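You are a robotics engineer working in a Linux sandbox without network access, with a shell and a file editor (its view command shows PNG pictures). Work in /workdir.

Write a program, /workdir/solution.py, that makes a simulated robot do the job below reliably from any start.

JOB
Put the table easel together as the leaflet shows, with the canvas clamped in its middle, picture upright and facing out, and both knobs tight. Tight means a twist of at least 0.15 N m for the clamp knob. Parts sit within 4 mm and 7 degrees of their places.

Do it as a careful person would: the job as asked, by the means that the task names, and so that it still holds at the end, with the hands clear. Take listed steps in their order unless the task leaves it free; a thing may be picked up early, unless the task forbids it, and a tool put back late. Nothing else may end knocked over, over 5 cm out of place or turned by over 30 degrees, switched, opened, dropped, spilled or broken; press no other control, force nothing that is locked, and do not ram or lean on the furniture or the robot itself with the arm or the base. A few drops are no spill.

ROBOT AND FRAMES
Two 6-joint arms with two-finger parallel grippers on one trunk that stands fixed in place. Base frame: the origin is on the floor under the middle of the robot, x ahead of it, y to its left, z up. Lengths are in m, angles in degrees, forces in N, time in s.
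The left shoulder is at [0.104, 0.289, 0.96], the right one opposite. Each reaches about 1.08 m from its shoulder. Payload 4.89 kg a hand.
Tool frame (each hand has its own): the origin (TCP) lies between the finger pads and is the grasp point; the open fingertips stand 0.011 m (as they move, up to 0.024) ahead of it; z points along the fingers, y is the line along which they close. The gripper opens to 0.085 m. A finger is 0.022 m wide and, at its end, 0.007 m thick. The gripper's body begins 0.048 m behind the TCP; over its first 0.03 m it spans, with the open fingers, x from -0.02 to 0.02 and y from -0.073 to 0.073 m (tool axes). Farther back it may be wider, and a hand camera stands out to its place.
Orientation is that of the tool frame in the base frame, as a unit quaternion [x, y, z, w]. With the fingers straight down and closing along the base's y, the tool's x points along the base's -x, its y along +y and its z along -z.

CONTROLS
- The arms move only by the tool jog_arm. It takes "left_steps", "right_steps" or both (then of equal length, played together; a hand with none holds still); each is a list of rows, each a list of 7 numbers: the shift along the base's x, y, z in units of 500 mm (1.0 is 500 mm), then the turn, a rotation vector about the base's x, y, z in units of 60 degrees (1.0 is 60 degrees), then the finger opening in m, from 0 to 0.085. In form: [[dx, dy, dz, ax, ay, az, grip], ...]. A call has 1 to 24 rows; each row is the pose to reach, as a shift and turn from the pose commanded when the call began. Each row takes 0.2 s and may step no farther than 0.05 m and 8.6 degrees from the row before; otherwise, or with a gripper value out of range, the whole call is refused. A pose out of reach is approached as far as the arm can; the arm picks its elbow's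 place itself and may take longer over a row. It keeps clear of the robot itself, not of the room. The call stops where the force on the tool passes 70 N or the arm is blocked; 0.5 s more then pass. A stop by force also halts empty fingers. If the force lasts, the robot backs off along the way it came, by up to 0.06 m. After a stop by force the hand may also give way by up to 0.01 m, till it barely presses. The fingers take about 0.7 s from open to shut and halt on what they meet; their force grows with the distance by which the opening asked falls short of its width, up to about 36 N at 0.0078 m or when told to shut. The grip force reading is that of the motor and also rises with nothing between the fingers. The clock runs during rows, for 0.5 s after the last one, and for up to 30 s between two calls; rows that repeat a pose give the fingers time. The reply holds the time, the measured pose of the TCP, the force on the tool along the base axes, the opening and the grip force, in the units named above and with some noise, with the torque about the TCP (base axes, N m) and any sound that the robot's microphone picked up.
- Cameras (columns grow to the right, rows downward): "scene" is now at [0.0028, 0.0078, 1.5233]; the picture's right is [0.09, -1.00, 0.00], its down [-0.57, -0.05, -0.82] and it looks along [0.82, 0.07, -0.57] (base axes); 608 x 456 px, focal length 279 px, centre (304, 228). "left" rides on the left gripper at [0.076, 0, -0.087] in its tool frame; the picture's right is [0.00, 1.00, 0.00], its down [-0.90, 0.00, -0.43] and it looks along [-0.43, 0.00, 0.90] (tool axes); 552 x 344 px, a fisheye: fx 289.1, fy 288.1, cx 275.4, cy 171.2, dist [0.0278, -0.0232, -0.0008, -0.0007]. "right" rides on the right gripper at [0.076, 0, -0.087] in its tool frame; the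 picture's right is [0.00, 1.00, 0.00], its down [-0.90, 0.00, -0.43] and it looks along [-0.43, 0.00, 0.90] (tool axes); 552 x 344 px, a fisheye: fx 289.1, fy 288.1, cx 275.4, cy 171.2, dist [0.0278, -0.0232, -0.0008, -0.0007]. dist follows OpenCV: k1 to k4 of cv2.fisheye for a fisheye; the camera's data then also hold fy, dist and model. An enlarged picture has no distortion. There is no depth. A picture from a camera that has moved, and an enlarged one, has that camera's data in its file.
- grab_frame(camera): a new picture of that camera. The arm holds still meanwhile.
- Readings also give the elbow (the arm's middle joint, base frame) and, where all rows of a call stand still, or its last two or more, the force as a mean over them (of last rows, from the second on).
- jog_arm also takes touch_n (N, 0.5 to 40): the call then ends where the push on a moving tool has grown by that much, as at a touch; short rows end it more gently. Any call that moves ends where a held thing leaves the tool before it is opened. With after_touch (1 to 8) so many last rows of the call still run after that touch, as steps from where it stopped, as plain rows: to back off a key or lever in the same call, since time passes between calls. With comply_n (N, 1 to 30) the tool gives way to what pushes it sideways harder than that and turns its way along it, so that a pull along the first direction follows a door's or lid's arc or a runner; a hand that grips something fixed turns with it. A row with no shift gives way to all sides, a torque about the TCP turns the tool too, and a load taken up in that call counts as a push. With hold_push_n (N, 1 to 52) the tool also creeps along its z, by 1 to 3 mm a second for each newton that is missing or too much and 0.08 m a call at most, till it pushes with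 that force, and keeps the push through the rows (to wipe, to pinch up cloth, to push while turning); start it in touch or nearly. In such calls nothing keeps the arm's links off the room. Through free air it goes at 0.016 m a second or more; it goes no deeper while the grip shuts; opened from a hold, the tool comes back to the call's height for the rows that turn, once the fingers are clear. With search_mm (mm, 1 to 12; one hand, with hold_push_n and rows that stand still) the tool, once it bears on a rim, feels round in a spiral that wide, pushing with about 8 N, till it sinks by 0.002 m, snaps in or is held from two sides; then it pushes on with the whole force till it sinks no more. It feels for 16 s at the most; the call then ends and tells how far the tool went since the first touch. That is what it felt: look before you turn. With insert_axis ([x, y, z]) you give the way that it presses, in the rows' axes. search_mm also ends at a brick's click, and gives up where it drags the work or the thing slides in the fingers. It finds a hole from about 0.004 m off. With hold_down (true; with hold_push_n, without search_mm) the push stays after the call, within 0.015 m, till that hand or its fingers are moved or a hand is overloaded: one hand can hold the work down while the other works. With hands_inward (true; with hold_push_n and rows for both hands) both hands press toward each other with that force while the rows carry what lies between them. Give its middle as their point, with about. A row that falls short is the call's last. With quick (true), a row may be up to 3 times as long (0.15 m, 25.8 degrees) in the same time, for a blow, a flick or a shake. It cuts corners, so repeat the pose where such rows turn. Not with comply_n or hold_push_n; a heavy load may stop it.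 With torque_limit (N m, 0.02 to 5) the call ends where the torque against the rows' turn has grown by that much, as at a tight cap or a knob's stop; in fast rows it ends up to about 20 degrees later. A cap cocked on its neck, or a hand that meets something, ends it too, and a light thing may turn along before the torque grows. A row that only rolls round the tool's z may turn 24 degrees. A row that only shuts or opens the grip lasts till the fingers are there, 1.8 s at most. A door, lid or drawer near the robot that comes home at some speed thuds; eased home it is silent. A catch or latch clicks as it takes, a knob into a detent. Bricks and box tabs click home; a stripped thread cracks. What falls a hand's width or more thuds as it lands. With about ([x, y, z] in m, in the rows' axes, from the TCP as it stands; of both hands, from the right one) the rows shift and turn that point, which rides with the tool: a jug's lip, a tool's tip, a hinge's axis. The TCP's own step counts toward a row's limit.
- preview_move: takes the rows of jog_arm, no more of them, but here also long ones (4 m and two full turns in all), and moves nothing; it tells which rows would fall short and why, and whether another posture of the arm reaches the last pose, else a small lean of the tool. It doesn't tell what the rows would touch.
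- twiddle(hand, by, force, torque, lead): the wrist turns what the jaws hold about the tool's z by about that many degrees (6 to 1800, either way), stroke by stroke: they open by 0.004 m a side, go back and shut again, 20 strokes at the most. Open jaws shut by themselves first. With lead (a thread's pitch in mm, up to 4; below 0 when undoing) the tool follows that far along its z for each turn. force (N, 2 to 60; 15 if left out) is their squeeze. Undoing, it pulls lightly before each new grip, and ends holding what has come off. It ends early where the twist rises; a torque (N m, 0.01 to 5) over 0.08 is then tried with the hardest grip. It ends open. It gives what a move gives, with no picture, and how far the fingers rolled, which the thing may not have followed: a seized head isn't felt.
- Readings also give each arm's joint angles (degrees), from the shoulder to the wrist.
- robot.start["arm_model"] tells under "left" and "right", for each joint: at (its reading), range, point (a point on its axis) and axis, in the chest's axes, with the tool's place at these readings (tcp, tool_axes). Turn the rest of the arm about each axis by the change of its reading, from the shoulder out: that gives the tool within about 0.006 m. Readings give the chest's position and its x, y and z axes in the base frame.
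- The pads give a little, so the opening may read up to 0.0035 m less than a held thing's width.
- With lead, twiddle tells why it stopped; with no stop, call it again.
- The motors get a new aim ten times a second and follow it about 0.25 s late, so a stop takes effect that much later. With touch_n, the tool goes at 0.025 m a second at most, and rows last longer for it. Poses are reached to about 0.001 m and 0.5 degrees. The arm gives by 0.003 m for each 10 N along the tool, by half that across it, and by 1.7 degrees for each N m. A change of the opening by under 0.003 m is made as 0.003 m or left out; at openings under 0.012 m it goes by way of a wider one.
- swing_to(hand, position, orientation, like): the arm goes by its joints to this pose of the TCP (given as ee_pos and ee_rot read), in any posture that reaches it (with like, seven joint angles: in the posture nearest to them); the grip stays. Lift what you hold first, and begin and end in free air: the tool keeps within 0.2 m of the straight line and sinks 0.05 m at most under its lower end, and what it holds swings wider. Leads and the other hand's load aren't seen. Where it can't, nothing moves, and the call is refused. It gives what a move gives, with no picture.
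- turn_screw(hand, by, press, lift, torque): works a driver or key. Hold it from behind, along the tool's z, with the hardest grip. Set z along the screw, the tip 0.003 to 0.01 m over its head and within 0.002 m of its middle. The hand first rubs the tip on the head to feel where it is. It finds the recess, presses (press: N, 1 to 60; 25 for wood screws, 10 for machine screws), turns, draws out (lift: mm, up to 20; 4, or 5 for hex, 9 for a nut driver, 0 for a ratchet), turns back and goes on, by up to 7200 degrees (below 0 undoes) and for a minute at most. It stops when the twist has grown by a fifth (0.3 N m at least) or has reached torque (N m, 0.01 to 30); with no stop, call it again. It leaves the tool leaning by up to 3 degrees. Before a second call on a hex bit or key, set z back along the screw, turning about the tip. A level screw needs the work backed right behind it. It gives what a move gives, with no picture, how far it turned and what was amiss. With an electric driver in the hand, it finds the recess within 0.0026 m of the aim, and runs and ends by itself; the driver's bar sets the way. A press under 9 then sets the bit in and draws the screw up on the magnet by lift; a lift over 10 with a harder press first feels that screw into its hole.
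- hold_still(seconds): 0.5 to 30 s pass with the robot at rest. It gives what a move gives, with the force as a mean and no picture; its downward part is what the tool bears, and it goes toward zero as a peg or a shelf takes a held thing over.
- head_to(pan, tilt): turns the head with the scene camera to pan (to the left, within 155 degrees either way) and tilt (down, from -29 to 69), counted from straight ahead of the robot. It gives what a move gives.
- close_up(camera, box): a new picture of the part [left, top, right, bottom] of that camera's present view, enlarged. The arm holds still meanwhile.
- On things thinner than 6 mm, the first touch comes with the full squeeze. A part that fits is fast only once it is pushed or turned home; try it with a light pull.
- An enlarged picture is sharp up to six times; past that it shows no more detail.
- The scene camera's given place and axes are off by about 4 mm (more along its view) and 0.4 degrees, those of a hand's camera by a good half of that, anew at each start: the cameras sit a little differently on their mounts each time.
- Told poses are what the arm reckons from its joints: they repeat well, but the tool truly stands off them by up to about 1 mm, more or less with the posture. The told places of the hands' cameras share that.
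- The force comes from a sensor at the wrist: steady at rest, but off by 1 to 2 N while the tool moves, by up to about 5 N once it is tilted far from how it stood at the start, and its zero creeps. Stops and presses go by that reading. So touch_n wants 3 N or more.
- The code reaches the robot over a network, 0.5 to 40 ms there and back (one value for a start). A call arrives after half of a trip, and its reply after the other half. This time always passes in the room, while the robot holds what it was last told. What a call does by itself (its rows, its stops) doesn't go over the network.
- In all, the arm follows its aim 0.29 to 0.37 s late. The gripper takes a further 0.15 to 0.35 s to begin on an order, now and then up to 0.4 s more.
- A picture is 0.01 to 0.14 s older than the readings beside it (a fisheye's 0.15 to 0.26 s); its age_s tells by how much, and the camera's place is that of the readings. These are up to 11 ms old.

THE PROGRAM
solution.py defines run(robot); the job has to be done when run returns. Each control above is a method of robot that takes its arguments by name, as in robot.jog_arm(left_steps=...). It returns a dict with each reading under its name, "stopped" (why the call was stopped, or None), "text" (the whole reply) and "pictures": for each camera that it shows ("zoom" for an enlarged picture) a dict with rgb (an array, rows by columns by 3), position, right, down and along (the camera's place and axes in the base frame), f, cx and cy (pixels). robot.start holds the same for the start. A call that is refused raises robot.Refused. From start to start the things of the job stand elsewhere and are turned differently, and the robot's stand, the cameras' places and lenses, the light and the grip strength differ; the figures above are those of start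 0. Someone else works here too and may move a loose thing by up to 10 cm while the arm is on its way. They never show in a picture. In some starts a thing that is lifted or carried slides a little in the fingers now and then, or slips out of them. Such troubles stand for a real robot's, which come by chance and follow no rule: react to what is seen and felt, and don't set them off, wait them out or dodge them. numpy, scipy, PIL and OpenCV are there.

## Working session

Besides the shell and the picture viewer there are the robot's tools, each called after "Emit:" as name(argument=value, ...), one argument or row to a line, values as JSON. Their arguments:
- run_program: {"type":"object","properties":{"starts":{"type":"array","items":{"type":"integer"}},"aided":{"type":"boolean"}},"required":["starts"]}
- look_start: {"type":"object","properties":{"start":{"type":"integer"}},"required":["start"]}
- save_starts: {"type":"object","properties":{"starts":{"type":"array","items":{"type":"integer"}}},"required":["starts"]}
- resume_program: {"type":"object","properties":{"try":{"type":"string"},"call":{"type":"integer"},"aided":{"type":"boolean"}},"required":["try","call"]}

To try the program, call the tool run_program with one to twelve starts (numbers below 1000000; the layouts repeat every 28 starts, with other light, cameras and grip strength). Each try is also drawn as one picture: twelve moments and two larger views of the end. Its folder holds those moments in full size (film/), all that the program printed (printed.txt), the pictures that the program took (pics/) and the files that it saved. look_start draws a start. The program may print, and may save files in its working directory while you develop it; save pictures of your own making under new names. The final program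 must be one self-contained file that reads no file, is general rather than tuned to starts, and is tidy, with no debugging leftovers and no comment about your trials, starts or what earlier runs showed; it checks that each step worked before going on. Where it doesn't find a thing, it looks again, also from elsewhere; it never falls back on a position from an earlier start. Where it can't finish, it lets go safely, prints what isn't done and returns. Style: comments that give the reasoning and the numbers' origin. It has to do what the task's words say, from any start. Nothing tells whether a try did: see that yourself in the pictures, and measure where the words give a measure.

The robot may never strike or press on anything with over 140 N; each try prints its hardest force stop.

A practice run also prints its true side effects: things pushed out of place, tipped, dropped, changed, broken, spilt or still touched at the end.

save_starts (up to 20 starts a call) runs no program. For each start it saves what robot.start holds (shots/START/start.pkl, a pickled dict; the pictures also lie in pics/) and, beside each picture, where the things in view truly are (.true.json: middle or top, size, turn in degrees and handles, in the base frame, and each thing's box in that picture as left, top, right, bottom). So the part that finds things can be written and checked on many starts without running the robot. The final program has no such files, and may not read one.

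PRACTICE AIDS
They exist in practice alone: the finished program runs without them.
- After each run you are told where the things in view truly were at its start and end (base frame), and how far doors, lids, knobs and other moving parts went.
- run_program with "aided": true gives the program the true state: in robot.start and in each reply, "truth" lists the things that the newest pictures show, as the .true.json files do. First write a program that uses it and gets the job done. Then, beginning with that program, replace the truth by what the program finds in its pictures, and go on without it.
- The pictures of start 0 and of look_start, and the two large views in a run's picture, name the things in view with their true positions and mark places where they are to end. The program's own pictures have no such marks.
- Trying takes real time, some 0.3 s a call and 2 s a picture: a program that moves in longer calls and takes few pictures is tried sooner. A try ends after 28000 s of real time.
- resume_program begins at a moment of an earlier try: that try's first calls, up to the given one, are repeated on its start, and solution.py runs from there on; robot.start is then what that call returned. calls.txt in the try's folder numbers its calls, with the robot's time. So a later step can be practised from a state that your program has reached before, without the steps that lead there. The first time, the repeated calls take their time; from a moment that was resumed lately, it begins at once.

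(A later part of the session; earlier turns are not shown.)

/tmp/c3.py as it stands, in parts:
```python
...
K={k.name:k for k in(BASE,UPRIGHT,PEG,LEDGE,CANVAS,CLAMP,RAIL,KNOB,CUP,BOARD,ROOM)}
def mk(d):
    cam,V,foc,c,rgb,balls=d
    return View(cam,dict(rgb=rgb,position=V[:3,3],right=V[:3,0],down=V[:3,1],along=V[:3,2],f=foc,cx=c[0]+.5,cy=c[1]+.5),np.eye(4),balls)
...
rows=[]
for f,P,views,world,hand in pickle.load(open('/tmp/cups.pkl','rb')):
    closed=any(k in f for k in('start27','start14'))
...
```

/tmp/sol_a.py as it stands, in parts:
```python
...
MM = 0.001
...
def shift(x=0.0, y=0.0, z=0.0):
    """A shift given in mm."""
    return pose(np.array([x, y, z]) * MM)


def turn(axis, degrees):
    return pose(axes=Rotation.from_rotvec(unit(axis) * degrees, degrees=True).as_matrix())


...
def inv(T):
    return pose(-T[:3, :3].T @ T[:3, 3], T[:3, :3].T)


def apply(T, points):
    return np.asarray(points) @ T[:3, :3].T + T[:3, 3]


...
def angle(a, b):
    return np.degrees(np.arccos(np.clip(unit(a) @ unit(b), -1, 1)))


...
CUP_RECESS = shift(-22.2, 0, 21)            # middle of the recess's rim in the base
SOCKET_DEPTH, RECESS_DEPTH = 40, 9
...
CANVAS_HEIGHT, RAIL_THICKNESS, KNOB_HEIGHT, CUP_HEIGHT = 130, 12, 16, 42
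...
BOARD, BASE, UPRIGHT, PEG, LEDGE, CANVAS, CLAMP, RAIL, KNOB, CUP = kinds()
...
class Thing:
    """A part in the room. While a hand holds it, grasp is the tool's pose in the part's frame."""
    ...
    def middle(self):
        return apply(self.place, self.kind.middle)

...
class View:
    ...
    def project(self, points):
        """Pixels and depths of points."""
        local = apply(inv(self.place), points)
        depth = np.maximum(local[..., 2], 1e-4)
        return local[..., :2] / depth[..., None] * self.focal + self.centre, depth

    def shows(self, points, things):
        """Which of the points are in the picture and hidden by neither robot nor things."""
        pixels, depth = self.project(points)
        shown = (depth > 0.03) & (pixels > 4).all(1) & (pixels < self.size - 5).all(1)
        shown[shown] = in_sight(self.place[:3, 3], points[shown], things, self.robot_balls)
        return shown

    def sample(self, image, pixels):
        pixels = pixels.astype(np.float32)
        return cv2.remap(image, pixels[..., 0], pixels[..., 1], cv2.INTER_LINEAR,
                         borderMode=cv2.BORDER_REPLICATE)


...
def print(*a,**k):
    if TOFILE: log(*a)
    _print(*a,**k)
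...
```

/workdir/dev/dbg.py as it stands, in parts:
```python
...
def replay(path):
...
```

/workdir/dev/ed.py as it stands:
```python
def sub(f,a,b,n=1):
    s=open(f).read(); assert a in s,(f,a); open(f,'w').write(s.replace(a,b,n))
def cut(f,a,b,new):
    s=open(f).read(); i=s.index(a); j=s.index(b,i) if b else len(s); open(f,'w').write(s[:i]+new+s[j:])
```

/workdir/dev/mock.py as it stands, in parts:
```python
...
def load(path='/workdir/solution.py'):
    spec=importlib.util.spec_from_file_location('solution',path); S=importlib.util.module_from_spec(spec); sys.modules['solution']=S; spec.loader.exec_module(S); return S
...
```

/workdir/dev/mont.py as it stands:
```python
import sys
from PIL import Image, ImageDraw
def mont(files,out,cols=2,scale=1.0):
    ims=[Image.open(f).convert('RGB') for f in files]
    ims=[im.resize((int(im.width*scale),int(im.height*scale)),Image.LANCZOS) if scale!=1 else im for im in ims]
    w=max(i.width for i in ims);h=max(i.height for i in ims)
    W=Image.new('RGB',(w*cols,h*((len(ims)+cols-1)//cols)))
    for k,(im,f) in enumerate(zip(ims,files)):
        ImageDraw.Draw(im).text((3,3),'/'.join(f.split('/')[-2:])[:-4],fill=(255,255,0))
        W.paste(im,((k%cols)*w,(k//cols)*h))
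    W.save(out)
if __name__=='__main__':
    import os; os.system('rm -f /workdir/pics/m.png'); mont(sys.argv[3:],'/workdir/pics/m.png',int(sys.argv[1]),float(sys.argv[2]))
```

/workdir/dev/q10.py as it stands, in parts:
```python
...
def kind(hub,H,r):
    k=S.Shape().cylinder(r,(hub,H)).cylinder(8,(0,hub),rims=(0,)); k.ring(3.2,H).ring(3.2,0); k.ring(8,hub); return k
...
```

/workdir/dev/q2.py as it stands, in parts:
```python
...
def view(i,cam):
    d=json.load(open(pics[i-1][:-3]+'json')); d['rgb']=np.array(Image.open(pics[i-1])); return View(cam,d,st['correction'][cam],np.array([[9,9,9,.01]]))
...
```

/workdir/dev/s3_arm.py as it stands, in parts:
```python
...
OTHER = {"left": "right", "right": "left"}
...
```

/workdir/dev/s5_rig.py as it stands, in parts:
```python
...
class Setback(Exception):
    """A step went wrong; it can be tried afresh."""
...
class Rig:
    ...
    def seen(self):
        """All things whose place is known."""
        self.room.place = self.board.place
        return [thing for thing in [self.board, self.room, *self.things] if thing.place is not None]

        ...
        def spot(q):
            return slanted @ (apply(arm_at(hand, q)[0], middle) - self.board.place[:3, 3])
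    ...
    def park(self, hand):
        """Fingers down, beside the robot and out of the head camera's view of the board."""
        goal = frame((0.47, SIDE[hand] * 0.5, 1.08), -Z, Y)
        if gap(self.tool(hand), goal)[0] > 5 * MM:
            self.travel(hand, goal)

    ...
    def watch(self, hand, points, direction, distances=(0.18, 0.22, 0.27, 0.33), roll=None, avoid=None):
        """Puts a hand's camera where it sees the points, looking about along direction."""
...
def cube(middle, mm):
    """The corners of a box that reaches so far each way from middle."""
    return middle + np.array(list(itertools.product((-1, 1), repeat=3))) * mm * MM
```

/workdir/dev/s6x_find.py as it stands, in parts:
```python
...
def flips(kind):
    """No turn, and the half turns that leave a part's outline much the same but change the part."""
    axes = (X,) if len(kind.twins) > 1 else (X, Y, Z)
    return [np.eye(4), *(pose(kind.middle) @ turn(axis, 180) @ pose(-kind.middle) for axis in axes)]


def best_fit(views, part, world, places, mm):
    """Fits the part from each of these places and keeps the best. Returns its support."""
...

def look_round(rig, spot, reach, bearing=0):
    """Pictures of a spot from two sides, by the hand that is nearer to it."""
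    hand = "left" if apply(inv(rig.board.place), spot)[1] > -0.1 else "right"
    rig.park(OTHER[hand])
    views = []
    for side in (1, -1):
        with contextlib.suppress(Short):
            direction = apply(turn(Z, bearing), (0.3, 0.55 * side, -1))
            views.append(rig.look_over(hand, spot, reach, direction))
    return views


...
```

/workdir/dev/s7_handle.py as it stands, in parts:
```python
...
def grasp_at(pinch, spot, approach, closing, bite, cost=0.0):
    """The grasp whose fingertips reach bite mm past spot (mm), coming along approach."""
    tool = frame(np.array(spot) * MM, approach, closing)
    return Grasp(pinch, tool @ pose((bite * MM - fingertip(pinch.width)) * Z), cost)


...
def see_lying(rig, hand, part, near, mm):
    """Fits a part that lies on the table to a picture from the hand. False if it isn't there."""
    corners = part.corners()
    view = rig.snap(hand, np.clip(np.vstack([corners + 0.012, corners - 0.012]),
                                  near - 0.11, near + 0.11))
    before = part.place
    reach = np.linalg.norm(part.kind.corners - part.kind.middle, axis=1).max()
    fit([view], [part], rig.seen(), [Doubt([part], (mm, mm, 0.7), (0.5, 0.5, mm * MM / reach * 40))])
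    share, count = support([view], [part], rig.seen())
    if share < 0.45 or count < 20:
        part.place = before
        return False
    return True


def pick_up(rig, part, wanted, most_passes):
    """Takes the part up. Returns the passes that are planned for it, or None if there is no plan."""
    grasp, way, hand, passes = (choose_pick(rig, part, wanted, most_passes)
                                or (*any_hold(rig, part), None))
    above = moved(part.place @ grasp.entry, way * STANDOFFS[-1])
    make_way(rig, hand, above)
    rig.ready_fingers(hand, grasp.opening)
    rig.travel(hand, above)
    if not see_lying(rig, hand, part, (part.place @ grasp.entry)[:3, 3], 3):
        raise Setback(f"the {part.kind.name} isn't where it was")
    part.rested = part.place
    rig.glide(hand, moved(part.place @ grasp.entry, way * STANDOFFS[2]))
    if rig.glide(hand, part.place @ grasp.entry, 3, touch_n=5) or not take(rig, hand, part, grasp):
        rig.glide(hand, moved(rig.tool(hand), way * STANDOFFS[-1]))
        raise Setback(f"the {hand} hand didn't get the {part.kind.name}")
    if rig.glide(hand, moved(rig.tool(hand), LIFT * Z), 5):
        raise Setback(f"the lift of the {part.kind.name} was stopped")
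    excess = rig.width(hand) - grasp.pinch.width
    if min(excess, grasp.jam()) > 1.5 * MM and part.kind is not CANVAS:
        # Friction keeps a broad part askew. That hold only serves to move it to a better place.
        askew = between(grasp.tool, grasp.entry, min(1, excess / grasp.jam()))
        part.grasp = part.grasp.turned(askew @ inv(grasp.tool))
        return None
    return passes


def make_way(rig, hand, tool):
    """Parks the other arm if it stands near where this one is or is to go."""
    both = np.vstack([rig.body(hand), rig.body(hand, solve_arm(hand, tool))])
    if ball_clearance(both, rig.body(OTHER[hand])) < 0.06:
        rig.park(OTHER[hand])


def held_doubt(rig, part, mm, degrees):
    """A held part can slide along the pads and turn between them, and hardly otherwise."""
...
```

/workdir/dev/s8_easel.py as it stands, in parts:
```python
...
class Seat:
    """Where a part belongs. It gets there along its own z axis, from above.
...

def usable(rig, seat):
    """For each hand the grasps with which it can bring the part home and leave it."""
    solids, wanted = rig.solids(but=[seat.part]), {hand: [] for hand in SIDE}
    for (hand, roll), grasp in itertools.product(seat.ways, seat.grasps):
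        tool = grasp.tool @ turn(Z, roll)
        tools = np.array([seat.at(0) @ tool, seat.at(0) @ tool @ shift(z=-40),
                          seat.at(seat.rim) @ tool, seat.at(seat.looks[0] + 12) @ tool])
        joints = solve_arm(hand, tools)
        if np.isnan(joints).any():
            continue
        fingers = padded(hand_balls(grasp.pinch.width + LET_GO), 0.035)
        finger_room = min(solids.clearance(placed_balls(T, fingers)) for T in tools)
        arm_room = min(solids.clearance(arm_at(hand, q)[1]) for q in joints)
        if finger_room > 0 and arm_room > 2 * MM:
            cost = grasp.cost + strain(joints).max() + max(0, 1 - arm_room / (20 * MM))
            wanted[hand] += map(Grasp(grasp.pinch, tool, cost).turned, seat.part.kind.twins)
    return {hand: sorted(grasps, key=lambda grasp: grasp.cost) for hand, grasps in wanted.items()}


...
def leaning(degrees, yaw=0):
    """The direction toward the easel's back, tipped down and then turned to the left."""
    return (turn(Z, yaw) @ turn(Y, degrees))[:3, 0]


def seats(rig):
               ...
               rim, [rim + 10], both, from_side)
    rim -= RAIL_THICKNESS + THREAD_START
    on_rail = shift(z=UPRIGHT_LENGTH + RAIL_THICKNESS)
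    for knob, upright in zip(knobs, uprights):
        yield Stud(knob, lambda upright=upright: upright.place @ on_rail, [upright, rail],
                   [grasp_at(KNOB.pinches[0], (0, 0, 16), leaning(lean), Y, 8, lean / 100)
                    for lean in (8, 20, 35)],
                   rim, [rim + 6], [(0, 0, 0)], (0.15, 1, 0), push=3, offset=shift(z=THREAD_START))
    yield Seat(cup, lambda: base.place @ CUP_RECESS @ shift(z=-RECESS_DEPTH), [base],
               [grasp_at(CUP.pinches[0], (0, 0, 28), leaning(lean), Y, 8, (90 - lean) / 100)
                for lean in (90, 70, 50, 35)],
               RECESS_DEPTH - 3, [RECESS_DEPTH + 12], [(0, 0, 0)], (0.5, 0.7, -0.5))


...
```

View /workdir/pics/m1.png

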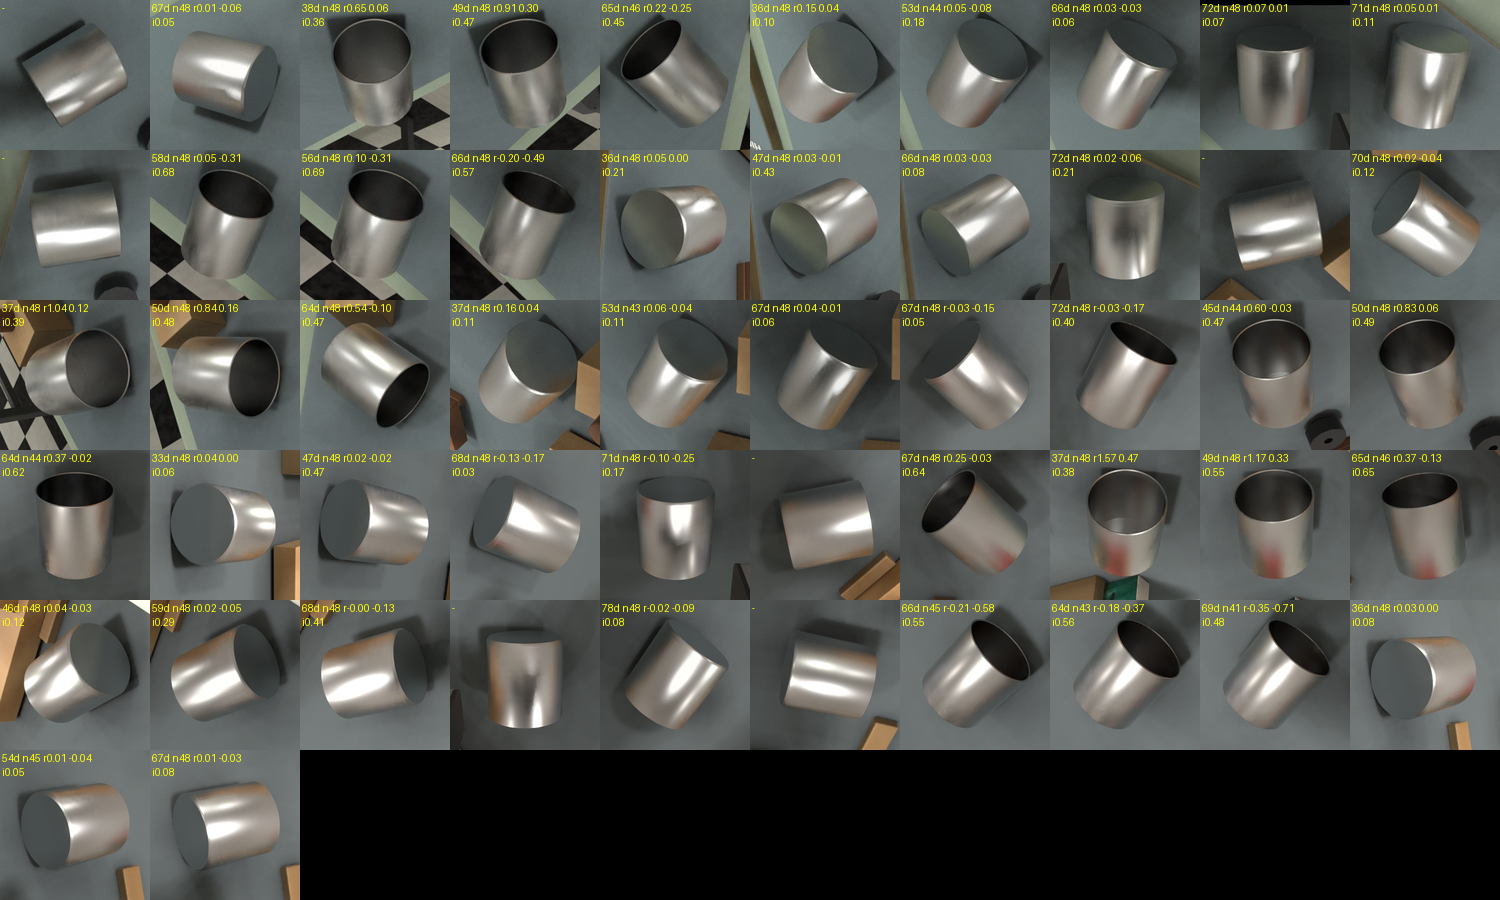

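```bash
cd /workdir/dev; cat > /tmp/c5.py <<'E'
import glob,sys,pickle,os
exec(open('/tmp/c3.py').read().split('rows=[]')[0])
exec(open('/workdir/dev/dbg.py').read()); SAVE=False
data=[]
for f,P,views,world,hand in pickle.load(open('/tmp/cups.pkl','rb')):
    if '030_start6/r016' in f: continue
    for d in views:
        if d[0]!='scene': data.append((not any(k in f for k in('start27','start14')),f[14:],mk(d),P,[Thing(K[n],p) for n,p in world]))
lab='-c'+'ooocccc'+'c'+'-ooocccc-c'+'ooocccc'+'ooo'+'occcc-oooo'+'ccc-c-oooc'+'cc'
k=0
for f in sorted(glob.glob('/workdir/runs/036*/r*_cup.pkl')):
    rig,views,idx=replay(f); cup=next(t for t in rig.things if t.kind is CUP)
    if abs(cup.place[2,2])>0.5: continue
    best_fit(views,cup,rig.seen(),[cup.place],1.5)
    for v in views:
        if lab[k]!='-': data.append((lab[k]=='o',f[14:],v,cup.place,rig.seen()))
        k+=1
def st(view,P,world):
    eye=apply(inv(P),view.place[:3,3]); z=CUP_HEIGHT*MM if eye[2]>0.021 else 0
    off=angle(eye-z*Z,Z if z else -Z)
    a=np.arctan2(eye[1],eye[0])+np.radians(np.arange(0,360,7.5)); r=np.arange(16,23.1,0.25)
    pts=apply(P,np.stack([np.outer(np.cos(a),r)*MM,np.outer(np.sin(a),r)*MM,np.full((48,len(r)),z+(1 if z else -1)*1e-5)],-1))
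    ok=view.shows(pts[:,12],world)
    if off>80 or ok.sum()<30: return None
    L=view.sample(view.tones,view.project(pts)[0]).mean(-1)
    ridge=np.minimum(L[:,8:-8]-L[:,:-16],L[:,8:-8]-L[:,16:]).max(1)
    far=np.abs(np.arange(48)-24)<=14
    return off,np.median(ridge[ok]),np.median(ridge[ok&far]),np.percentile(ridge[ok&far],70),np.mean(ridge[ok&far]>0.5)
R=[(o,f,*s) for o,f,v,P,W in data for s in [st(v,P,W)] if s]
for lo,hi in((0,45),(45,55),(55,65),(65,80)):
    for o in (True,False):
        A=np.array([r[2:] for r in R if r[0]==o and lo<=r[2]<hi]); print(lo,hi,o,len(A),'min' if o else 'max',A.min(0) if o else A.max(0),np.median(A,0))
E
PYTHONPATH=.:$PYTHONPATH python3 /tmp/c5.py
```

```text
0 45 True 147 min [11.39  0.13  0.02  0.26  0.28] [32.88  1.41  1.46  2.28  0.86]
0 45 False 8 max [43.85  0.13  0.07  0.18  0.03] [36.39  0.05  0.03  0.06  0.  ]
45 55 True 5 min [45.03  0.63  0.42  2.3   0.48] [49.14  0.97  1.21  2.61  0.62]
45 55 False 6 max [54.26  0.11  0.06  0.13  0.12] [49.82  0.06  0.01  0.06  0.02]
55 65 True 7 min [55.53  0.02 -0.02  0.07  0.  ] [64.05  0.27  1.    1.54  0.59]
55 65 False 3 max [61.75  0.17  0.12  0.2   0.07] [59.56  0.04  0.01  0.06  0.03]
65 80 True 6 min [65.44 -0.26 -0.25 -0.11  0.18] [66.72  0.    0.21  0.8   0.4 ]
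65 80 False 15 max [78.35  0.09  0.08  0.13  0.1 ] [67.59  0.02  0.02  0.06  0.  ]
```

```bash
cd /workdir/dev; cat >> /tmp/c5.py <<'E'
from PIL import Image,ImageDraw
Q=[(s,o,f,v,P,W) for o,f,v,P,W in data for s in [st(v,P,W)] if s and s[0]<65]
tiles=[]
for s,o,f,v,P,W in sorted([q for q in Q if q[1]],key=lambda q:q[0][4])[:12]+sorted([q for q in Q if not q[1]],key=lambda q:-q[0][4])[:3]:
    u,d=v.project(apply(P,CUP.middle)); r=.035/d*v.focal
    a=np.linspace(0,6.28,24); im=v.rgb.astype(np.uint8).copy()
    for z in (0,.042):
        for p in v.project(apply(P,np.c_[.02*np.cos(a),.02*np.sin(a),0*a+z]))[0]:
            if (p>0).all() and (p<v.size-1).all(): im[int(p[1]+.5),int(p[0]+.5)]=(0,255,0)
    im=Image.fromarray(im).crop((int(u[0]-r),int(u[1]-r),int(u[0]+r),int(u[1]+r))).resize((300,300),Image.LANCZOS)
    ImageDraw.Draw(im).text((2,2),f+'\n'+str(np.array(s)),fill=(255,255,0)); tiles.append(im)
W=Image.new('RGB',(1500,900))
for k,t in enumerate(tiles): W.paste(t,(k%5*300,k//5*300))
W.save('/workdir/pics/m1.png')
E
PYTHONPATH=.:$PYTHONPATH python3 /tmp/c5.py >/dev/null
```

```text
(no output)
```

View /workdir/pics/m1.png

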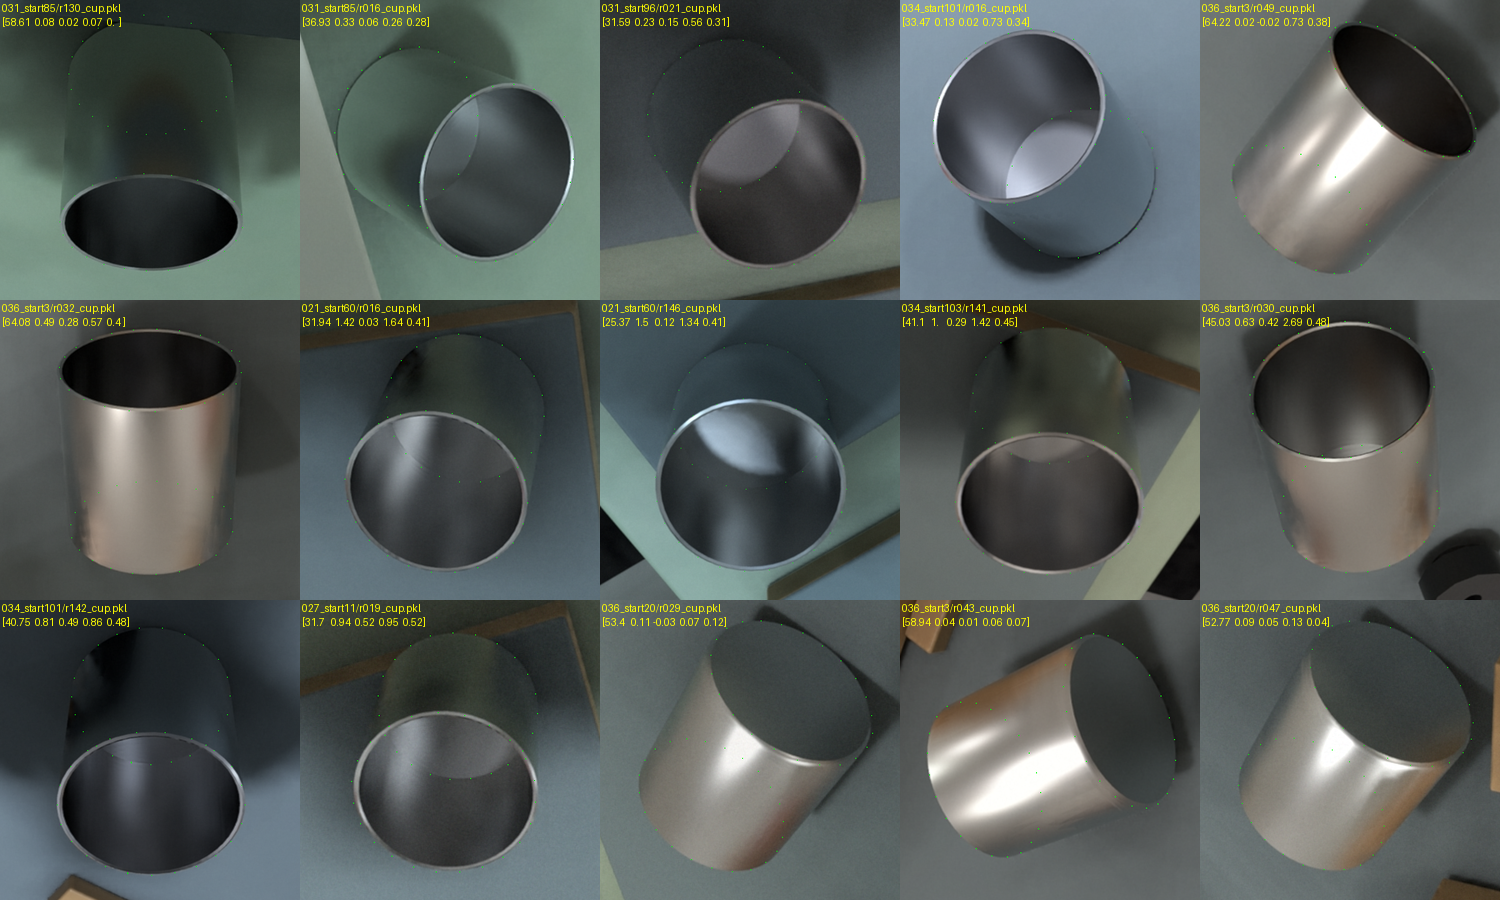

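```bash
cd /workdir/dev; python3 - <<'E'
s=open('/tmp/c5.py').read().split('def st(')[0]
open('/tmp/c6.py','w').write(s+'''
def st(view,P,world):
    eye=apply(inv(P),view.place[:3,3]); z=CUP_HEIGHT*MM if eye[2]>0.021 else 0
    off=angle(eye-z*Z,Z if z else -Z)
    a=np.arctan2(eye[1],eye[0])+np.radians(np.arange(0,360,7.5)); r=np.arange(16,23.1,0.22)
    pts=apply(P,np.stack([np.outer(np.cos(a),r)*MM,np.outer(np.sin(a),r)*MM,np.full((48,len(r)),z+(1 if z else -1)*1e-5)],-1))
    ok=view.shows(pts[:,12],world)
    if off>80 or ok.sum()<30: return None
    T=view.sample(view.tones,view.project(pts)[0])
    g=np.linalg.norm(T[:,2:]-T[:,:-2],axis=2)
    two=(np.minimum(g[:,:-6],g[:,6:])-g[:,3:-3]).max(1)
    # distance of the middle from the blend of its neighbours
    A,M,B=T[:,:-14],T[:,7:-7],T[:,14:]; d=B-A
    t=np.clip(((M-A)*d).sum(2)/((d*d).sum(2)+1e-9),0,1); band=np.linalg.norm(M-A-t[...,None]*d,axis=2).max(1)
    far=np.abs(np.arange(48)-24)<=14
    return off,np.median(two[ok]),np.median(two[ok&far]),np.percentile(two[ok&far],70),np.median(band[ok]),np.median(band[ok&far]),np.percentile(band[ok&far],70),np.percentile(band[ok],40)
R=[(o,f,*s) for o,f,v,P,W in data for s in [st(v,P,W)] if s]
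for lo,hi in((0,45),(45,55),(55,65),(65,80)):
    for o in (True,False):
        A=np.array([r[2:] for r in R if r[0]==o and lo<=r[2]<hi]); print(lo,hi,o,len(A),'min' if o else 'max',A.min(0) if o else A.max(0),np.percentile(A,5 if o else 50,axis=0))
''')
E
PYTHONPATH=.:$PYTHONPATH python3 /tmp/c6.py
```

```text
0 45 True 147 min [11.39  0.24  0.23  0.32  0.7   0.62  1.12  0.5 ] [30.92  0.36  0.28  0.41  1.44  1.28  1.67  1.09]
0 45 False 8 max [43.85  0.67  0.4   0.86  3.44  4.77  7.24  2.55] [36.39  0.34  0.22  0.46  1.59  1.11  2.37  1.12]
45 55 True 5 min [45.03  0.3   0.52  1.51  1.45  1.45  4.44  1.19] [45.83  0.32  0.6   1.63  1.48  1.62  4.51  1.21]
45 55 False 6 max [54.26  0.25  0.26  0.56  0.85  1.4   2.59  0.58] [49.82  0.2   0.23  0.53  0.79  0.87  1.72  0.54]
55 65 True 7 min [55.53  0.21  0.16  0.23  0.65  0.47  0.55  0.53] [56.33  0.22  0.18  0.33  0.69  0.61  0.85  0.58]
55 65 False 3 max [61.75  0.18  0.21  0.31  0.75  0.61  1.23  0.53] [59.56  0.16  0.16  0.22  0.39  0.32  0.63  0.31]
65 80 True 6 min [65.44  0.19  0.22  0.36  0.45  0.48  1.09  0.41] [65.5   0.2   0.22  0.37  0.49  0.55  1.12  0.45]
65 80 False 15 max [78.35  0.14  0.22  0.39  0.54  0.91  1.65  0.38] [67.59  0.11  0.11  0.15  0.35  0.36  0.55  0.27]
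```

```bash
cd /workdir/dev; python3 - <<'E'
s=open('/tmp/c5.py').read().split('def st(')[0]
open('/tmp/c6.py','w').write(s+'''
def st(view,P,world):
    eye=apply(inv(P),view.place[:3,3]); z=CUP_HEIGHT*MM if eye[2]>0.021 else 0
    off=angle(eye-z*Z,Z if z else -Z)
    a=np.arctan2(eye[1],eye[0])+np.radians(np.arange(0,360,7.5)); r=np.arange(16,23.1,0.25)
    pts=apply(P,np.stack([np.outer(np.cos(a),r)*MM,np.outer(np.sin(a),r)*MM,np.full((48,len(r)),z+(1 if z else -1)*1e-5)],-1))
    ok=view.shows(pts[:,12],world)
    if off>80 or ok.sum()<30: return None
    L=view.sample(view.tones,view.project(pts)[0]).mean(-1)
    ridge=np.minimum(L[:,8:-8]-L[:,:-16],L[:,8:-8]-L[:,16:]).max(1)
    g=np.mgrid[-20:20.1:0.5,-20:20.1:0.5].transpose(1,2,0); pts=apply(P,np.dstack([g*MM,np.full(g.shape[:2],z+(1 if z else -1)*1e-5)]))
    m=(np.linalg.norm(g,axis=2)<15.5); m[m]=view.shows(pts[m],world); m=cv2.erode(np.uint8(m),np.ones((5,5),np.uint8))>0
    I=view.sample(view.tones,view.project(pts)[0]).mean(-1); px=g[m]
    A=np.column_stack([np.ones(len(px)),px,px**2,px.prod(1)]); res=I[m]-A@np.linalg.lstsq(A,I[m],rcond=None)[0]
    M=np.float32(m); hp=cv2.GaussianBlur(I*M,(0,0),1)/(cv2.GaussianBlur(M,(0,0),1)+1e-6)-cv2.GaussianBlur(I*M,(0,0),3)/(cv2.GaussianBlur(M,(0,0),3)+1e-6)
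    return off,np.median(ridge[ok]),np.percentile(ridge[ok],60),np.mean(ridge[ok]>0.3),res.std(),np.median(np.abs(res))*10,hp[m].std()*10
R=[(o,f,*s) for o,f,v,P,W in data for s in [st(v,P,W)] if s]
for lo,hi in((0,45),(45,55),(55,65),(65,80)):
    for o in (True,False):
        A=np.array([r[2:] for r in R if r[0]==o and lo<=r[2]<hi]); print(lo,hi,o,len(A),'min' if o else 'max',A.min(0) if o else A.max(0),np.percentile(A,5 if o else 50,axis=0))
for r in R:
    if not r[0] and r[2]<62: print(r[1],np.array(r[2:]))
''')
E
PYTHONPATH=.:$PYTHONPATH python3 /tmp/c6.py
```

```text
0 45 True 147 min [11.39  0.13  0.2   0.38  0.14  1.04  0.45] [30.92  0.71  0.91  0.61  0.28  1.6   0.84]
0 45 False 8 max [43.85  0.13  0.39  0.42  0.16  1.07  0.41] [36.39  0.05  0.11  0.28  0.07  0.49  0.26]
45 55 True 5 min [45.03  0.63  1.14  0.59  0.17  1.22  0.61] [45.83  0.66  1.15  0.6   0.18  1.27  0.62]
45 55 False 6 max [54.26  0.11  0.19  0.37  0.17  0.97  0.36] [49.82  0.06  0.12  0.24  0.08  0.54  0.22]
55 65 True 7 min [55.53  0.02  0.14  0.31  0.13  0.81  0.5 ] [56.33  0.04  0.15  0.33  0.14  0.85  0.51]
55 65 False 3 max [61.75  0.17  0.28  0.38  0.1   0.67  0.31] [59.56  0.04  0.11  0.23  0.09  0.66  0.3 ]
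65 80 True 6 min [65.44 -0.26 -0.19  0.24  0.16  0.99  0.47] [65.5  -0.24 -0.14  0.26  0.16  1.03  0.47]
65 80 False 15 max [78.35  0.09  0.14  0.27  0.09  0.66  0.35] [67.59  0.02  0.04  0.12  0.05  0.37  0.22]
027_start27/r016_cup.pkl [59.56  0.03  0.07  0.21  0.1   0.66  0.3 ]
028_start27/r016_cup.pkl [61.75  0.17  0.28  0.38  0.07  0.5   0.31]
028_start27/r023_cup.pkl [43.85  0.05  0.09  0.21  0.16  1.04  0.37]
030_start14/r144_cup.pkl [42.29  0.08  0.17  0.25  0.14  0.94  0.41]
030_start14/r145_cup.pkl [21.61  0.03  0.08  0.27  0.07  0.44  0.26]
036_start20/r028_cup.pkl [36.29  0.1   0.26  0.38  0.06  0.4   0.2 ]
036_start20/r029_cup.pkl [53.4   0.11  0.17  0.37  0.08  0.53  0.27]
036_start20/r037_cup.pkl [36.49  0.05  0.12  0.27  0.14  1.07  0.3 ]
036_start20/r038_cup.pkl [46.57  0.08  0.11  0.23  0.17  0.97  0.36]
036_start20/r046_cup.pkl [37.22  0.13  0.39  0.42  0.08  0.53  0.26]
036_start20/r047_cup.pkl [52.77  0.09  0.19  0.28  0.08  0.54  0.26]
036_start3/r033_cup.pkl [33.49  0.02  0.05  0.35  0.05  0.31  0.12]
036_start3/r034_cup.pkl [46.87  0.04  0.05  0.15  0.05  0.33  0.13]
036_start3/r042_cup.pkl [45.57  0.04  0.13  0.25  0.11  0.88  0.19]
036_start3/r043_cup.pkl [58.94  0.04  0.11  0.23  0.09  0.67  0.26]
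036_start3/r051_cup.pkl [35.7   0.03  0.07  0.29  0.04  0.31  0.12]
036_start3/r052_cup.pkl [54.26 -0.    0.01  0.22  0.03  0.21  0.1 ]
```

```bash
cd /workdir/dev; python3 - <<'E'
s=open('/tmp/c5.py').read().split('def st(')[0]
open('/tmp/c6.py','w').write(s+'''
def st(view,P,world):
    eye=apply(inv(P),view.place[:3,3]); z=CUP_HEIGHT*MM if eye[2]>0.021 else 0
    off=angle(eye-z*Z,Z if z else -Z)
    a=np.radians(np.arange(0,360,7.5)); r=np.arange(0,23.1,0.25)
    pts=apply(P,np.stack([np.outer(np.cos(a),r)*MM,np.outer(np.sin(a),r)*MM,np.full((48,len(r)),z+(1 if z else -1)*1e-5)],-1))
    ok=view.shows(pts[:,76],world)
    if off>80 or ok.sum()<30: return None
    L=view.sample(view.tones,view.project(pts[ok])[0]).mean(-1)
    A,B=L[:,8:-8]-L[:,:-16],L[:,8:-8]-L[:,16:]
    rim=np.median(np.minimum(A,B)[:,-13:].max(1)); c=np.abs(A+B)[:,:48]
    inner=np.median(c.max(1))
    return off,rim,inner,c.std(),rim+inner,rim+4*c.std(),rim+c.max(1).mean()
R=[(o,f,*s) for o,f,v,P,W in data for s in [st(v,P,W)] if s]
for lo,hi in((0,45),(45,55),(55,65),(65,80)):
    for o in (True,False):
        A=np.array([r[2:] for r in R if r[0]==o and lo<=r[2]<hi]); print(lo,hi,o,len(A),'min' if o else 'max',A.min(0) if o else A.max(0),np.percentile(A,5 if o else 50,axis=0))
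''')
E
PYTHONPATH=.:$PYTHONPATH python3 /tmp/c6.py
```

```text
0 45 True 147 min [11.39  0.18  0.27  0.1   0.76  1.08  0.81] [30.92  0.67  0.36  0.15  1.18  1.76  1.36]
0 45 False 8 max [43.85  0.14  0.36  0.09  0.46  0.47  0.46] [36.39  0.05  0.25  0.07  0.33  0.35  0.34]
45 55 True 5 min [45.03  0.66  0.26  0.09  0.97  1.17  1.07] [45.83  0.69  0.27  0.1   0.99  1.18  1.07]
45 55 False 6 max [54.26  0.09  0.27  0.27  0.35  1.13  0.73] [49.82  0.05  0.2   0.07  0.25  0.36  0.35]
55 65 True 7 min [55.53  0.04  0.2   0.07  0.24  0.31  0.27] [56.33  0.05  0.24  0.08  0.28  0.42  0.35]
55 65 False 3 max [61.75  0.15  0.27  0.08  0.42  0.46  0.43] [59.56  0.05  0.25  0.07  0.27  0.3   0.27]
65 80 True 6 min [65.44 -0.26  0.23  0.08 -0.    0.13  0.03] [65.5  -0.23  0.24  0.08  0.05  0.17  0.08]
65 80 False 15 max [78.35  0.12  0.32  0.09  0.43  0.46  0.43] [67.59  0.04  0.21  0.06  0.27  0.29  0.26]
```

```bash
cd /workdir/dev; cat > /tmp/e.py <<'E'
from ed import *
f='s6x_find.py'
sub(f,'''def look_round(rig, spot, reach, bearing=0):
    """Pictures of a spot from two sides, by the hand that is nearer to it."""
    hand = "left" if apply(inv(rig.board.place), spot)[1] > -0.1 else "right"
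    rig.park(OTHER[hand])
    views = []
''','''def hand_for(rig, spot):
    """The hand that is nearer to a spot. The other one is parked."""
    hand = "left" if apply(inv(rig.board.place), spot)[1] > -0.1 else "right"
    rig.park(OTHER[hand])
    return hand


def look_round(rig, spot, reach, bearing=0):
    """Pictures of a spot from two sides."""
    hand, views = hand_for(rig, spot), []
''')
f='s7_handle.py'
sub(f,'''    """Fits a part that lies on the table to a picture from the hand. False if it isn't there."""''',
'''    """Fits a part that lies on the table to a picture from the hand, and returns that view."""''')
sub(f,'''        part.place = before
        return False
    return True
''','''        part.place = before
        raise Setback(f"the {part.kind.name} isn't where it was")
    part.rested = part.place
    return view


def is_mouth(view, end, world):
    """Whether an end of the cup (a pose, z outward) is the open one; None if it doesn't show well."""
    round_, out = np.radians(np.arange(0, 360, 7.5))[:, None], np.arange(0, 23.1, 0.25) * MM
    spokes = apply(end, np.dstack([out * np.cos(round_), out * np.sin(round_), 0 * out * round_]))
    spokes = spokes[view.shows(spokes[:, -17], world)]
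    if len(spokes) < 30 or angle(view.place[:3, 3] - end[:3, 3], end[:3, 2]) > 55:
        return None
    # Each tone is set against those 2 mm farther in and out. The mouth has a light rim, 18 to 21 mm
    # out, and streaks within 14 mm: together 0.55 or more over the grain. The bottom has 0.25 at most.
    tones = view.sample(view.tones, view.project(spokes)[0]).mean(2)
    inward, outward = tones[:, 8:-8] - tones[:, :-16], tones[:, 8:-8] - tones[:, 16:]
    rim = np.median(np.minimum(inward, outward)[:, -13:].max(1))
    streaks = np.median(np.abs(inward + outward)[:, :48].max(1))
    return rim + streaks > 0.38 + 3 * view.grain


def find_mouth(rig, cup):
    """Looks at an end of the cup, the nearer one first, and turns the cup's place over if need be."""
    hand, ends = hand_for(rig, cup.middle()), {True: shift(z=CUP_HEIGHT), False: turn(X, 180)}
    nearer = bool(cup.place[:3, 2] @ (Z - 0.7 * X) > 0)
    for taken_for_mouth in (nearer, not nearer, nearer):
        end = cup.place @ ends[taken_for_mouth]
        if end[2, 2] < -0.3:
            continue
        with contextlib.suppress(Short):
            rig.watch(hand, cube(end[:3, 3] + 0.01 * end[:3, 2], 10), 0.3 * X - 0.6 * Z - end[:3, 2])
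            view = see_lying(rig, hand, cup, cup.middle(), 2)
            mouth = is_mouth(view, cup.place @ ends[taken_for_mouth], rig.seen())
            if mouth is not None:
                if mouth != taken_for_mouth:
                    cup.place = cup.rested = cup.place @ flips(CUP)[1]
                return
''')
sub(f,'''    if not see_lying(rig, hand, part, (part.place @ grasp.entry)[:3, 3], 3):
        raise Setback(f"the {part.kind.name} isn't where it was")
    part.rested = part.place
''','''    see_lying(rig, hand, part, (part.place @ grasp.entry)[:3, 3], 3)
''')
f='s8_easel.py'
sub(f,'''def usable(rig, seat):''','''class Recess(Seat):
    """The cup's seat. The cup's outline is the same either way up, so a fit doesn't tell that."""

    def fill(self, rig):
        if not self.part.hand:
            find_mouth(rig, self.part)
        super().fill(rig)
        find_mouth(rig, self.part)
        if self.part.place[2, 2] < 0:
            raise Setback("the cup is upside down")


def usable(rig, seat):''')
sub(f,'''    yield Seat(cup, lambda: base.place @ CUP_RECESS @ shift(z=-RECESS_DEPTH), [base],
               [grasp_at(CUP.pinches[0], (0, 0, 28), leaning(lean), Y, 8, (90 - lean) / 100)
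                for lean in (90, 70, 50, 35)],
               RECESS_DEPTH - 3,''','''    yield Recess(cup, lambda: base.place @ CUP_RECESS @ shift(z=-RECESS_DEPTH), [base],
                 [grasp_at(CUP.pinches[0], (0, 0, 28), leaning(lean), Y, 8, (90 - lean) / 100)
                  for lean in (90, 70, 50, 35)],
                 RECESS_DEPTH - 3,''')
E
PYTHONPATH=. python3 /tmp/e.py; grep -n "see_lying" s*.py; cd ..; python3 dev/mont.py 5 0.5 $(for n in 732 733 736 738 742 744 747 750 752 755 758 760 763 767 769 772 775 777 780 783; do echo runs/035_start1010/pics/${n}_zoom.png; done); for n in 732 736 738 750; do cat runs/035_start1010/pics/${n}_zoom.json; echo; done
```

```text
s7_handle.py:273:def see_lying(rig, hand, part, near, mm):
s7_handle.py:315:            view = see_lying(rig, hand, cup, cup.middle(), 2)
s7_handle.py:331:    see_lying(rig, hand, part, (part.place @ grasp.entry)[:3, 3], 3)
solution_035.py:1727:def see_lying(rig, hand, part, near, mm):
solution_035.py:1750:    if not see_lying(rig, hand, part, (part.place @ grasp.entry)[:3, 3], 3):
{"position": [0.8861, 0.4116, 1.0374], "right": [0.9636, 0.2553, 0.0795], "down": [0.1564, -0.7793, 0.6068], "along": [0.2168, -0.5723, -0.7909], "f": 407.2, "cx": 234.8, "cy": 377.6, "age_s": 0.173}
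{"position": [0.9057, 0.3333, 0.9643], "right": [-0.8833, 0.4685, -0.0176], "down": [0.3497, 0.6832, 0.6411], "along": [0.3123, 0.5602, -0.7673], "f": 1055.1, "cx": 283.5, "cy": 470.3, "age_s": 0.182}
{"position": [0.9078, 0.5318, 0.9642], "right": [-0.9695, -0.1106, -0.2187], "down": [-0.0265, 0.9344, -0.3552], "along": [0.2436, -0.3385, -0.9089], "f": 1289.7, "cx": 301.7, "cy": 452.7, "age_s": 0.196}
{"position": [-0.0029, 0.0147, 1.5125], "right": [0.1748, -0.9846, 0.0], "down": [-0.6596, -0.1171, -0.7425], "along": [0.731, 0.1298, -0.6699], "f": 906.3, "cx": 339.9, "cy": 326.7, "age_s": 0.024}
```

View /workdir/pics/m.png

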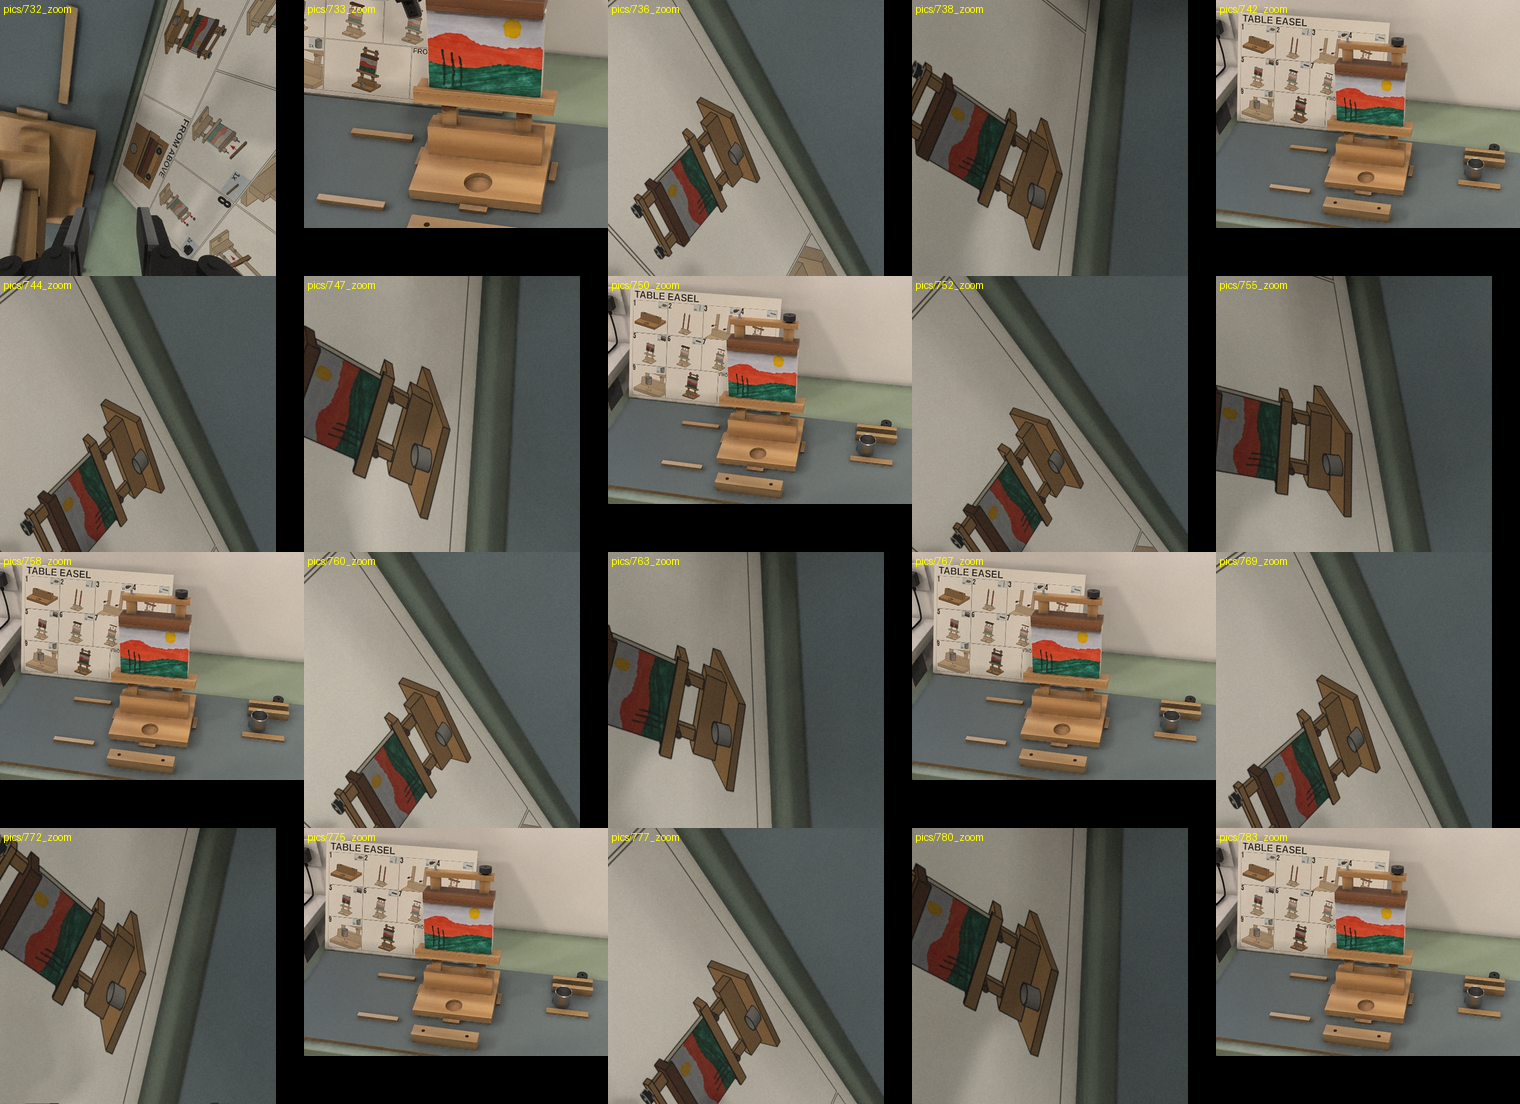

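```bash
cd /workdir; python3 - <<'E'
import glob,os
fs=sorted(glob.glob('/workdir/runs/035_start1010/pics/*_zoom.png'),key=lambda f:int(f.split('/')[-1].split('_')[0]))
n=lambda f:int(f.split('/')[-1].split('_')[0])
a=[f for f in fs if 640<n(f)<732]; print([n(f) for f in a])
b=[f for f in fs if 830<n(f)<862]
os.system('python3 dev/mont.py 7 0.38 '+' '.join(a[:21]+b[:14]))
E
```

```text
[672, 673, 674, 675, 694, 695, 696, 702, 710, 717, 721, 726]
```

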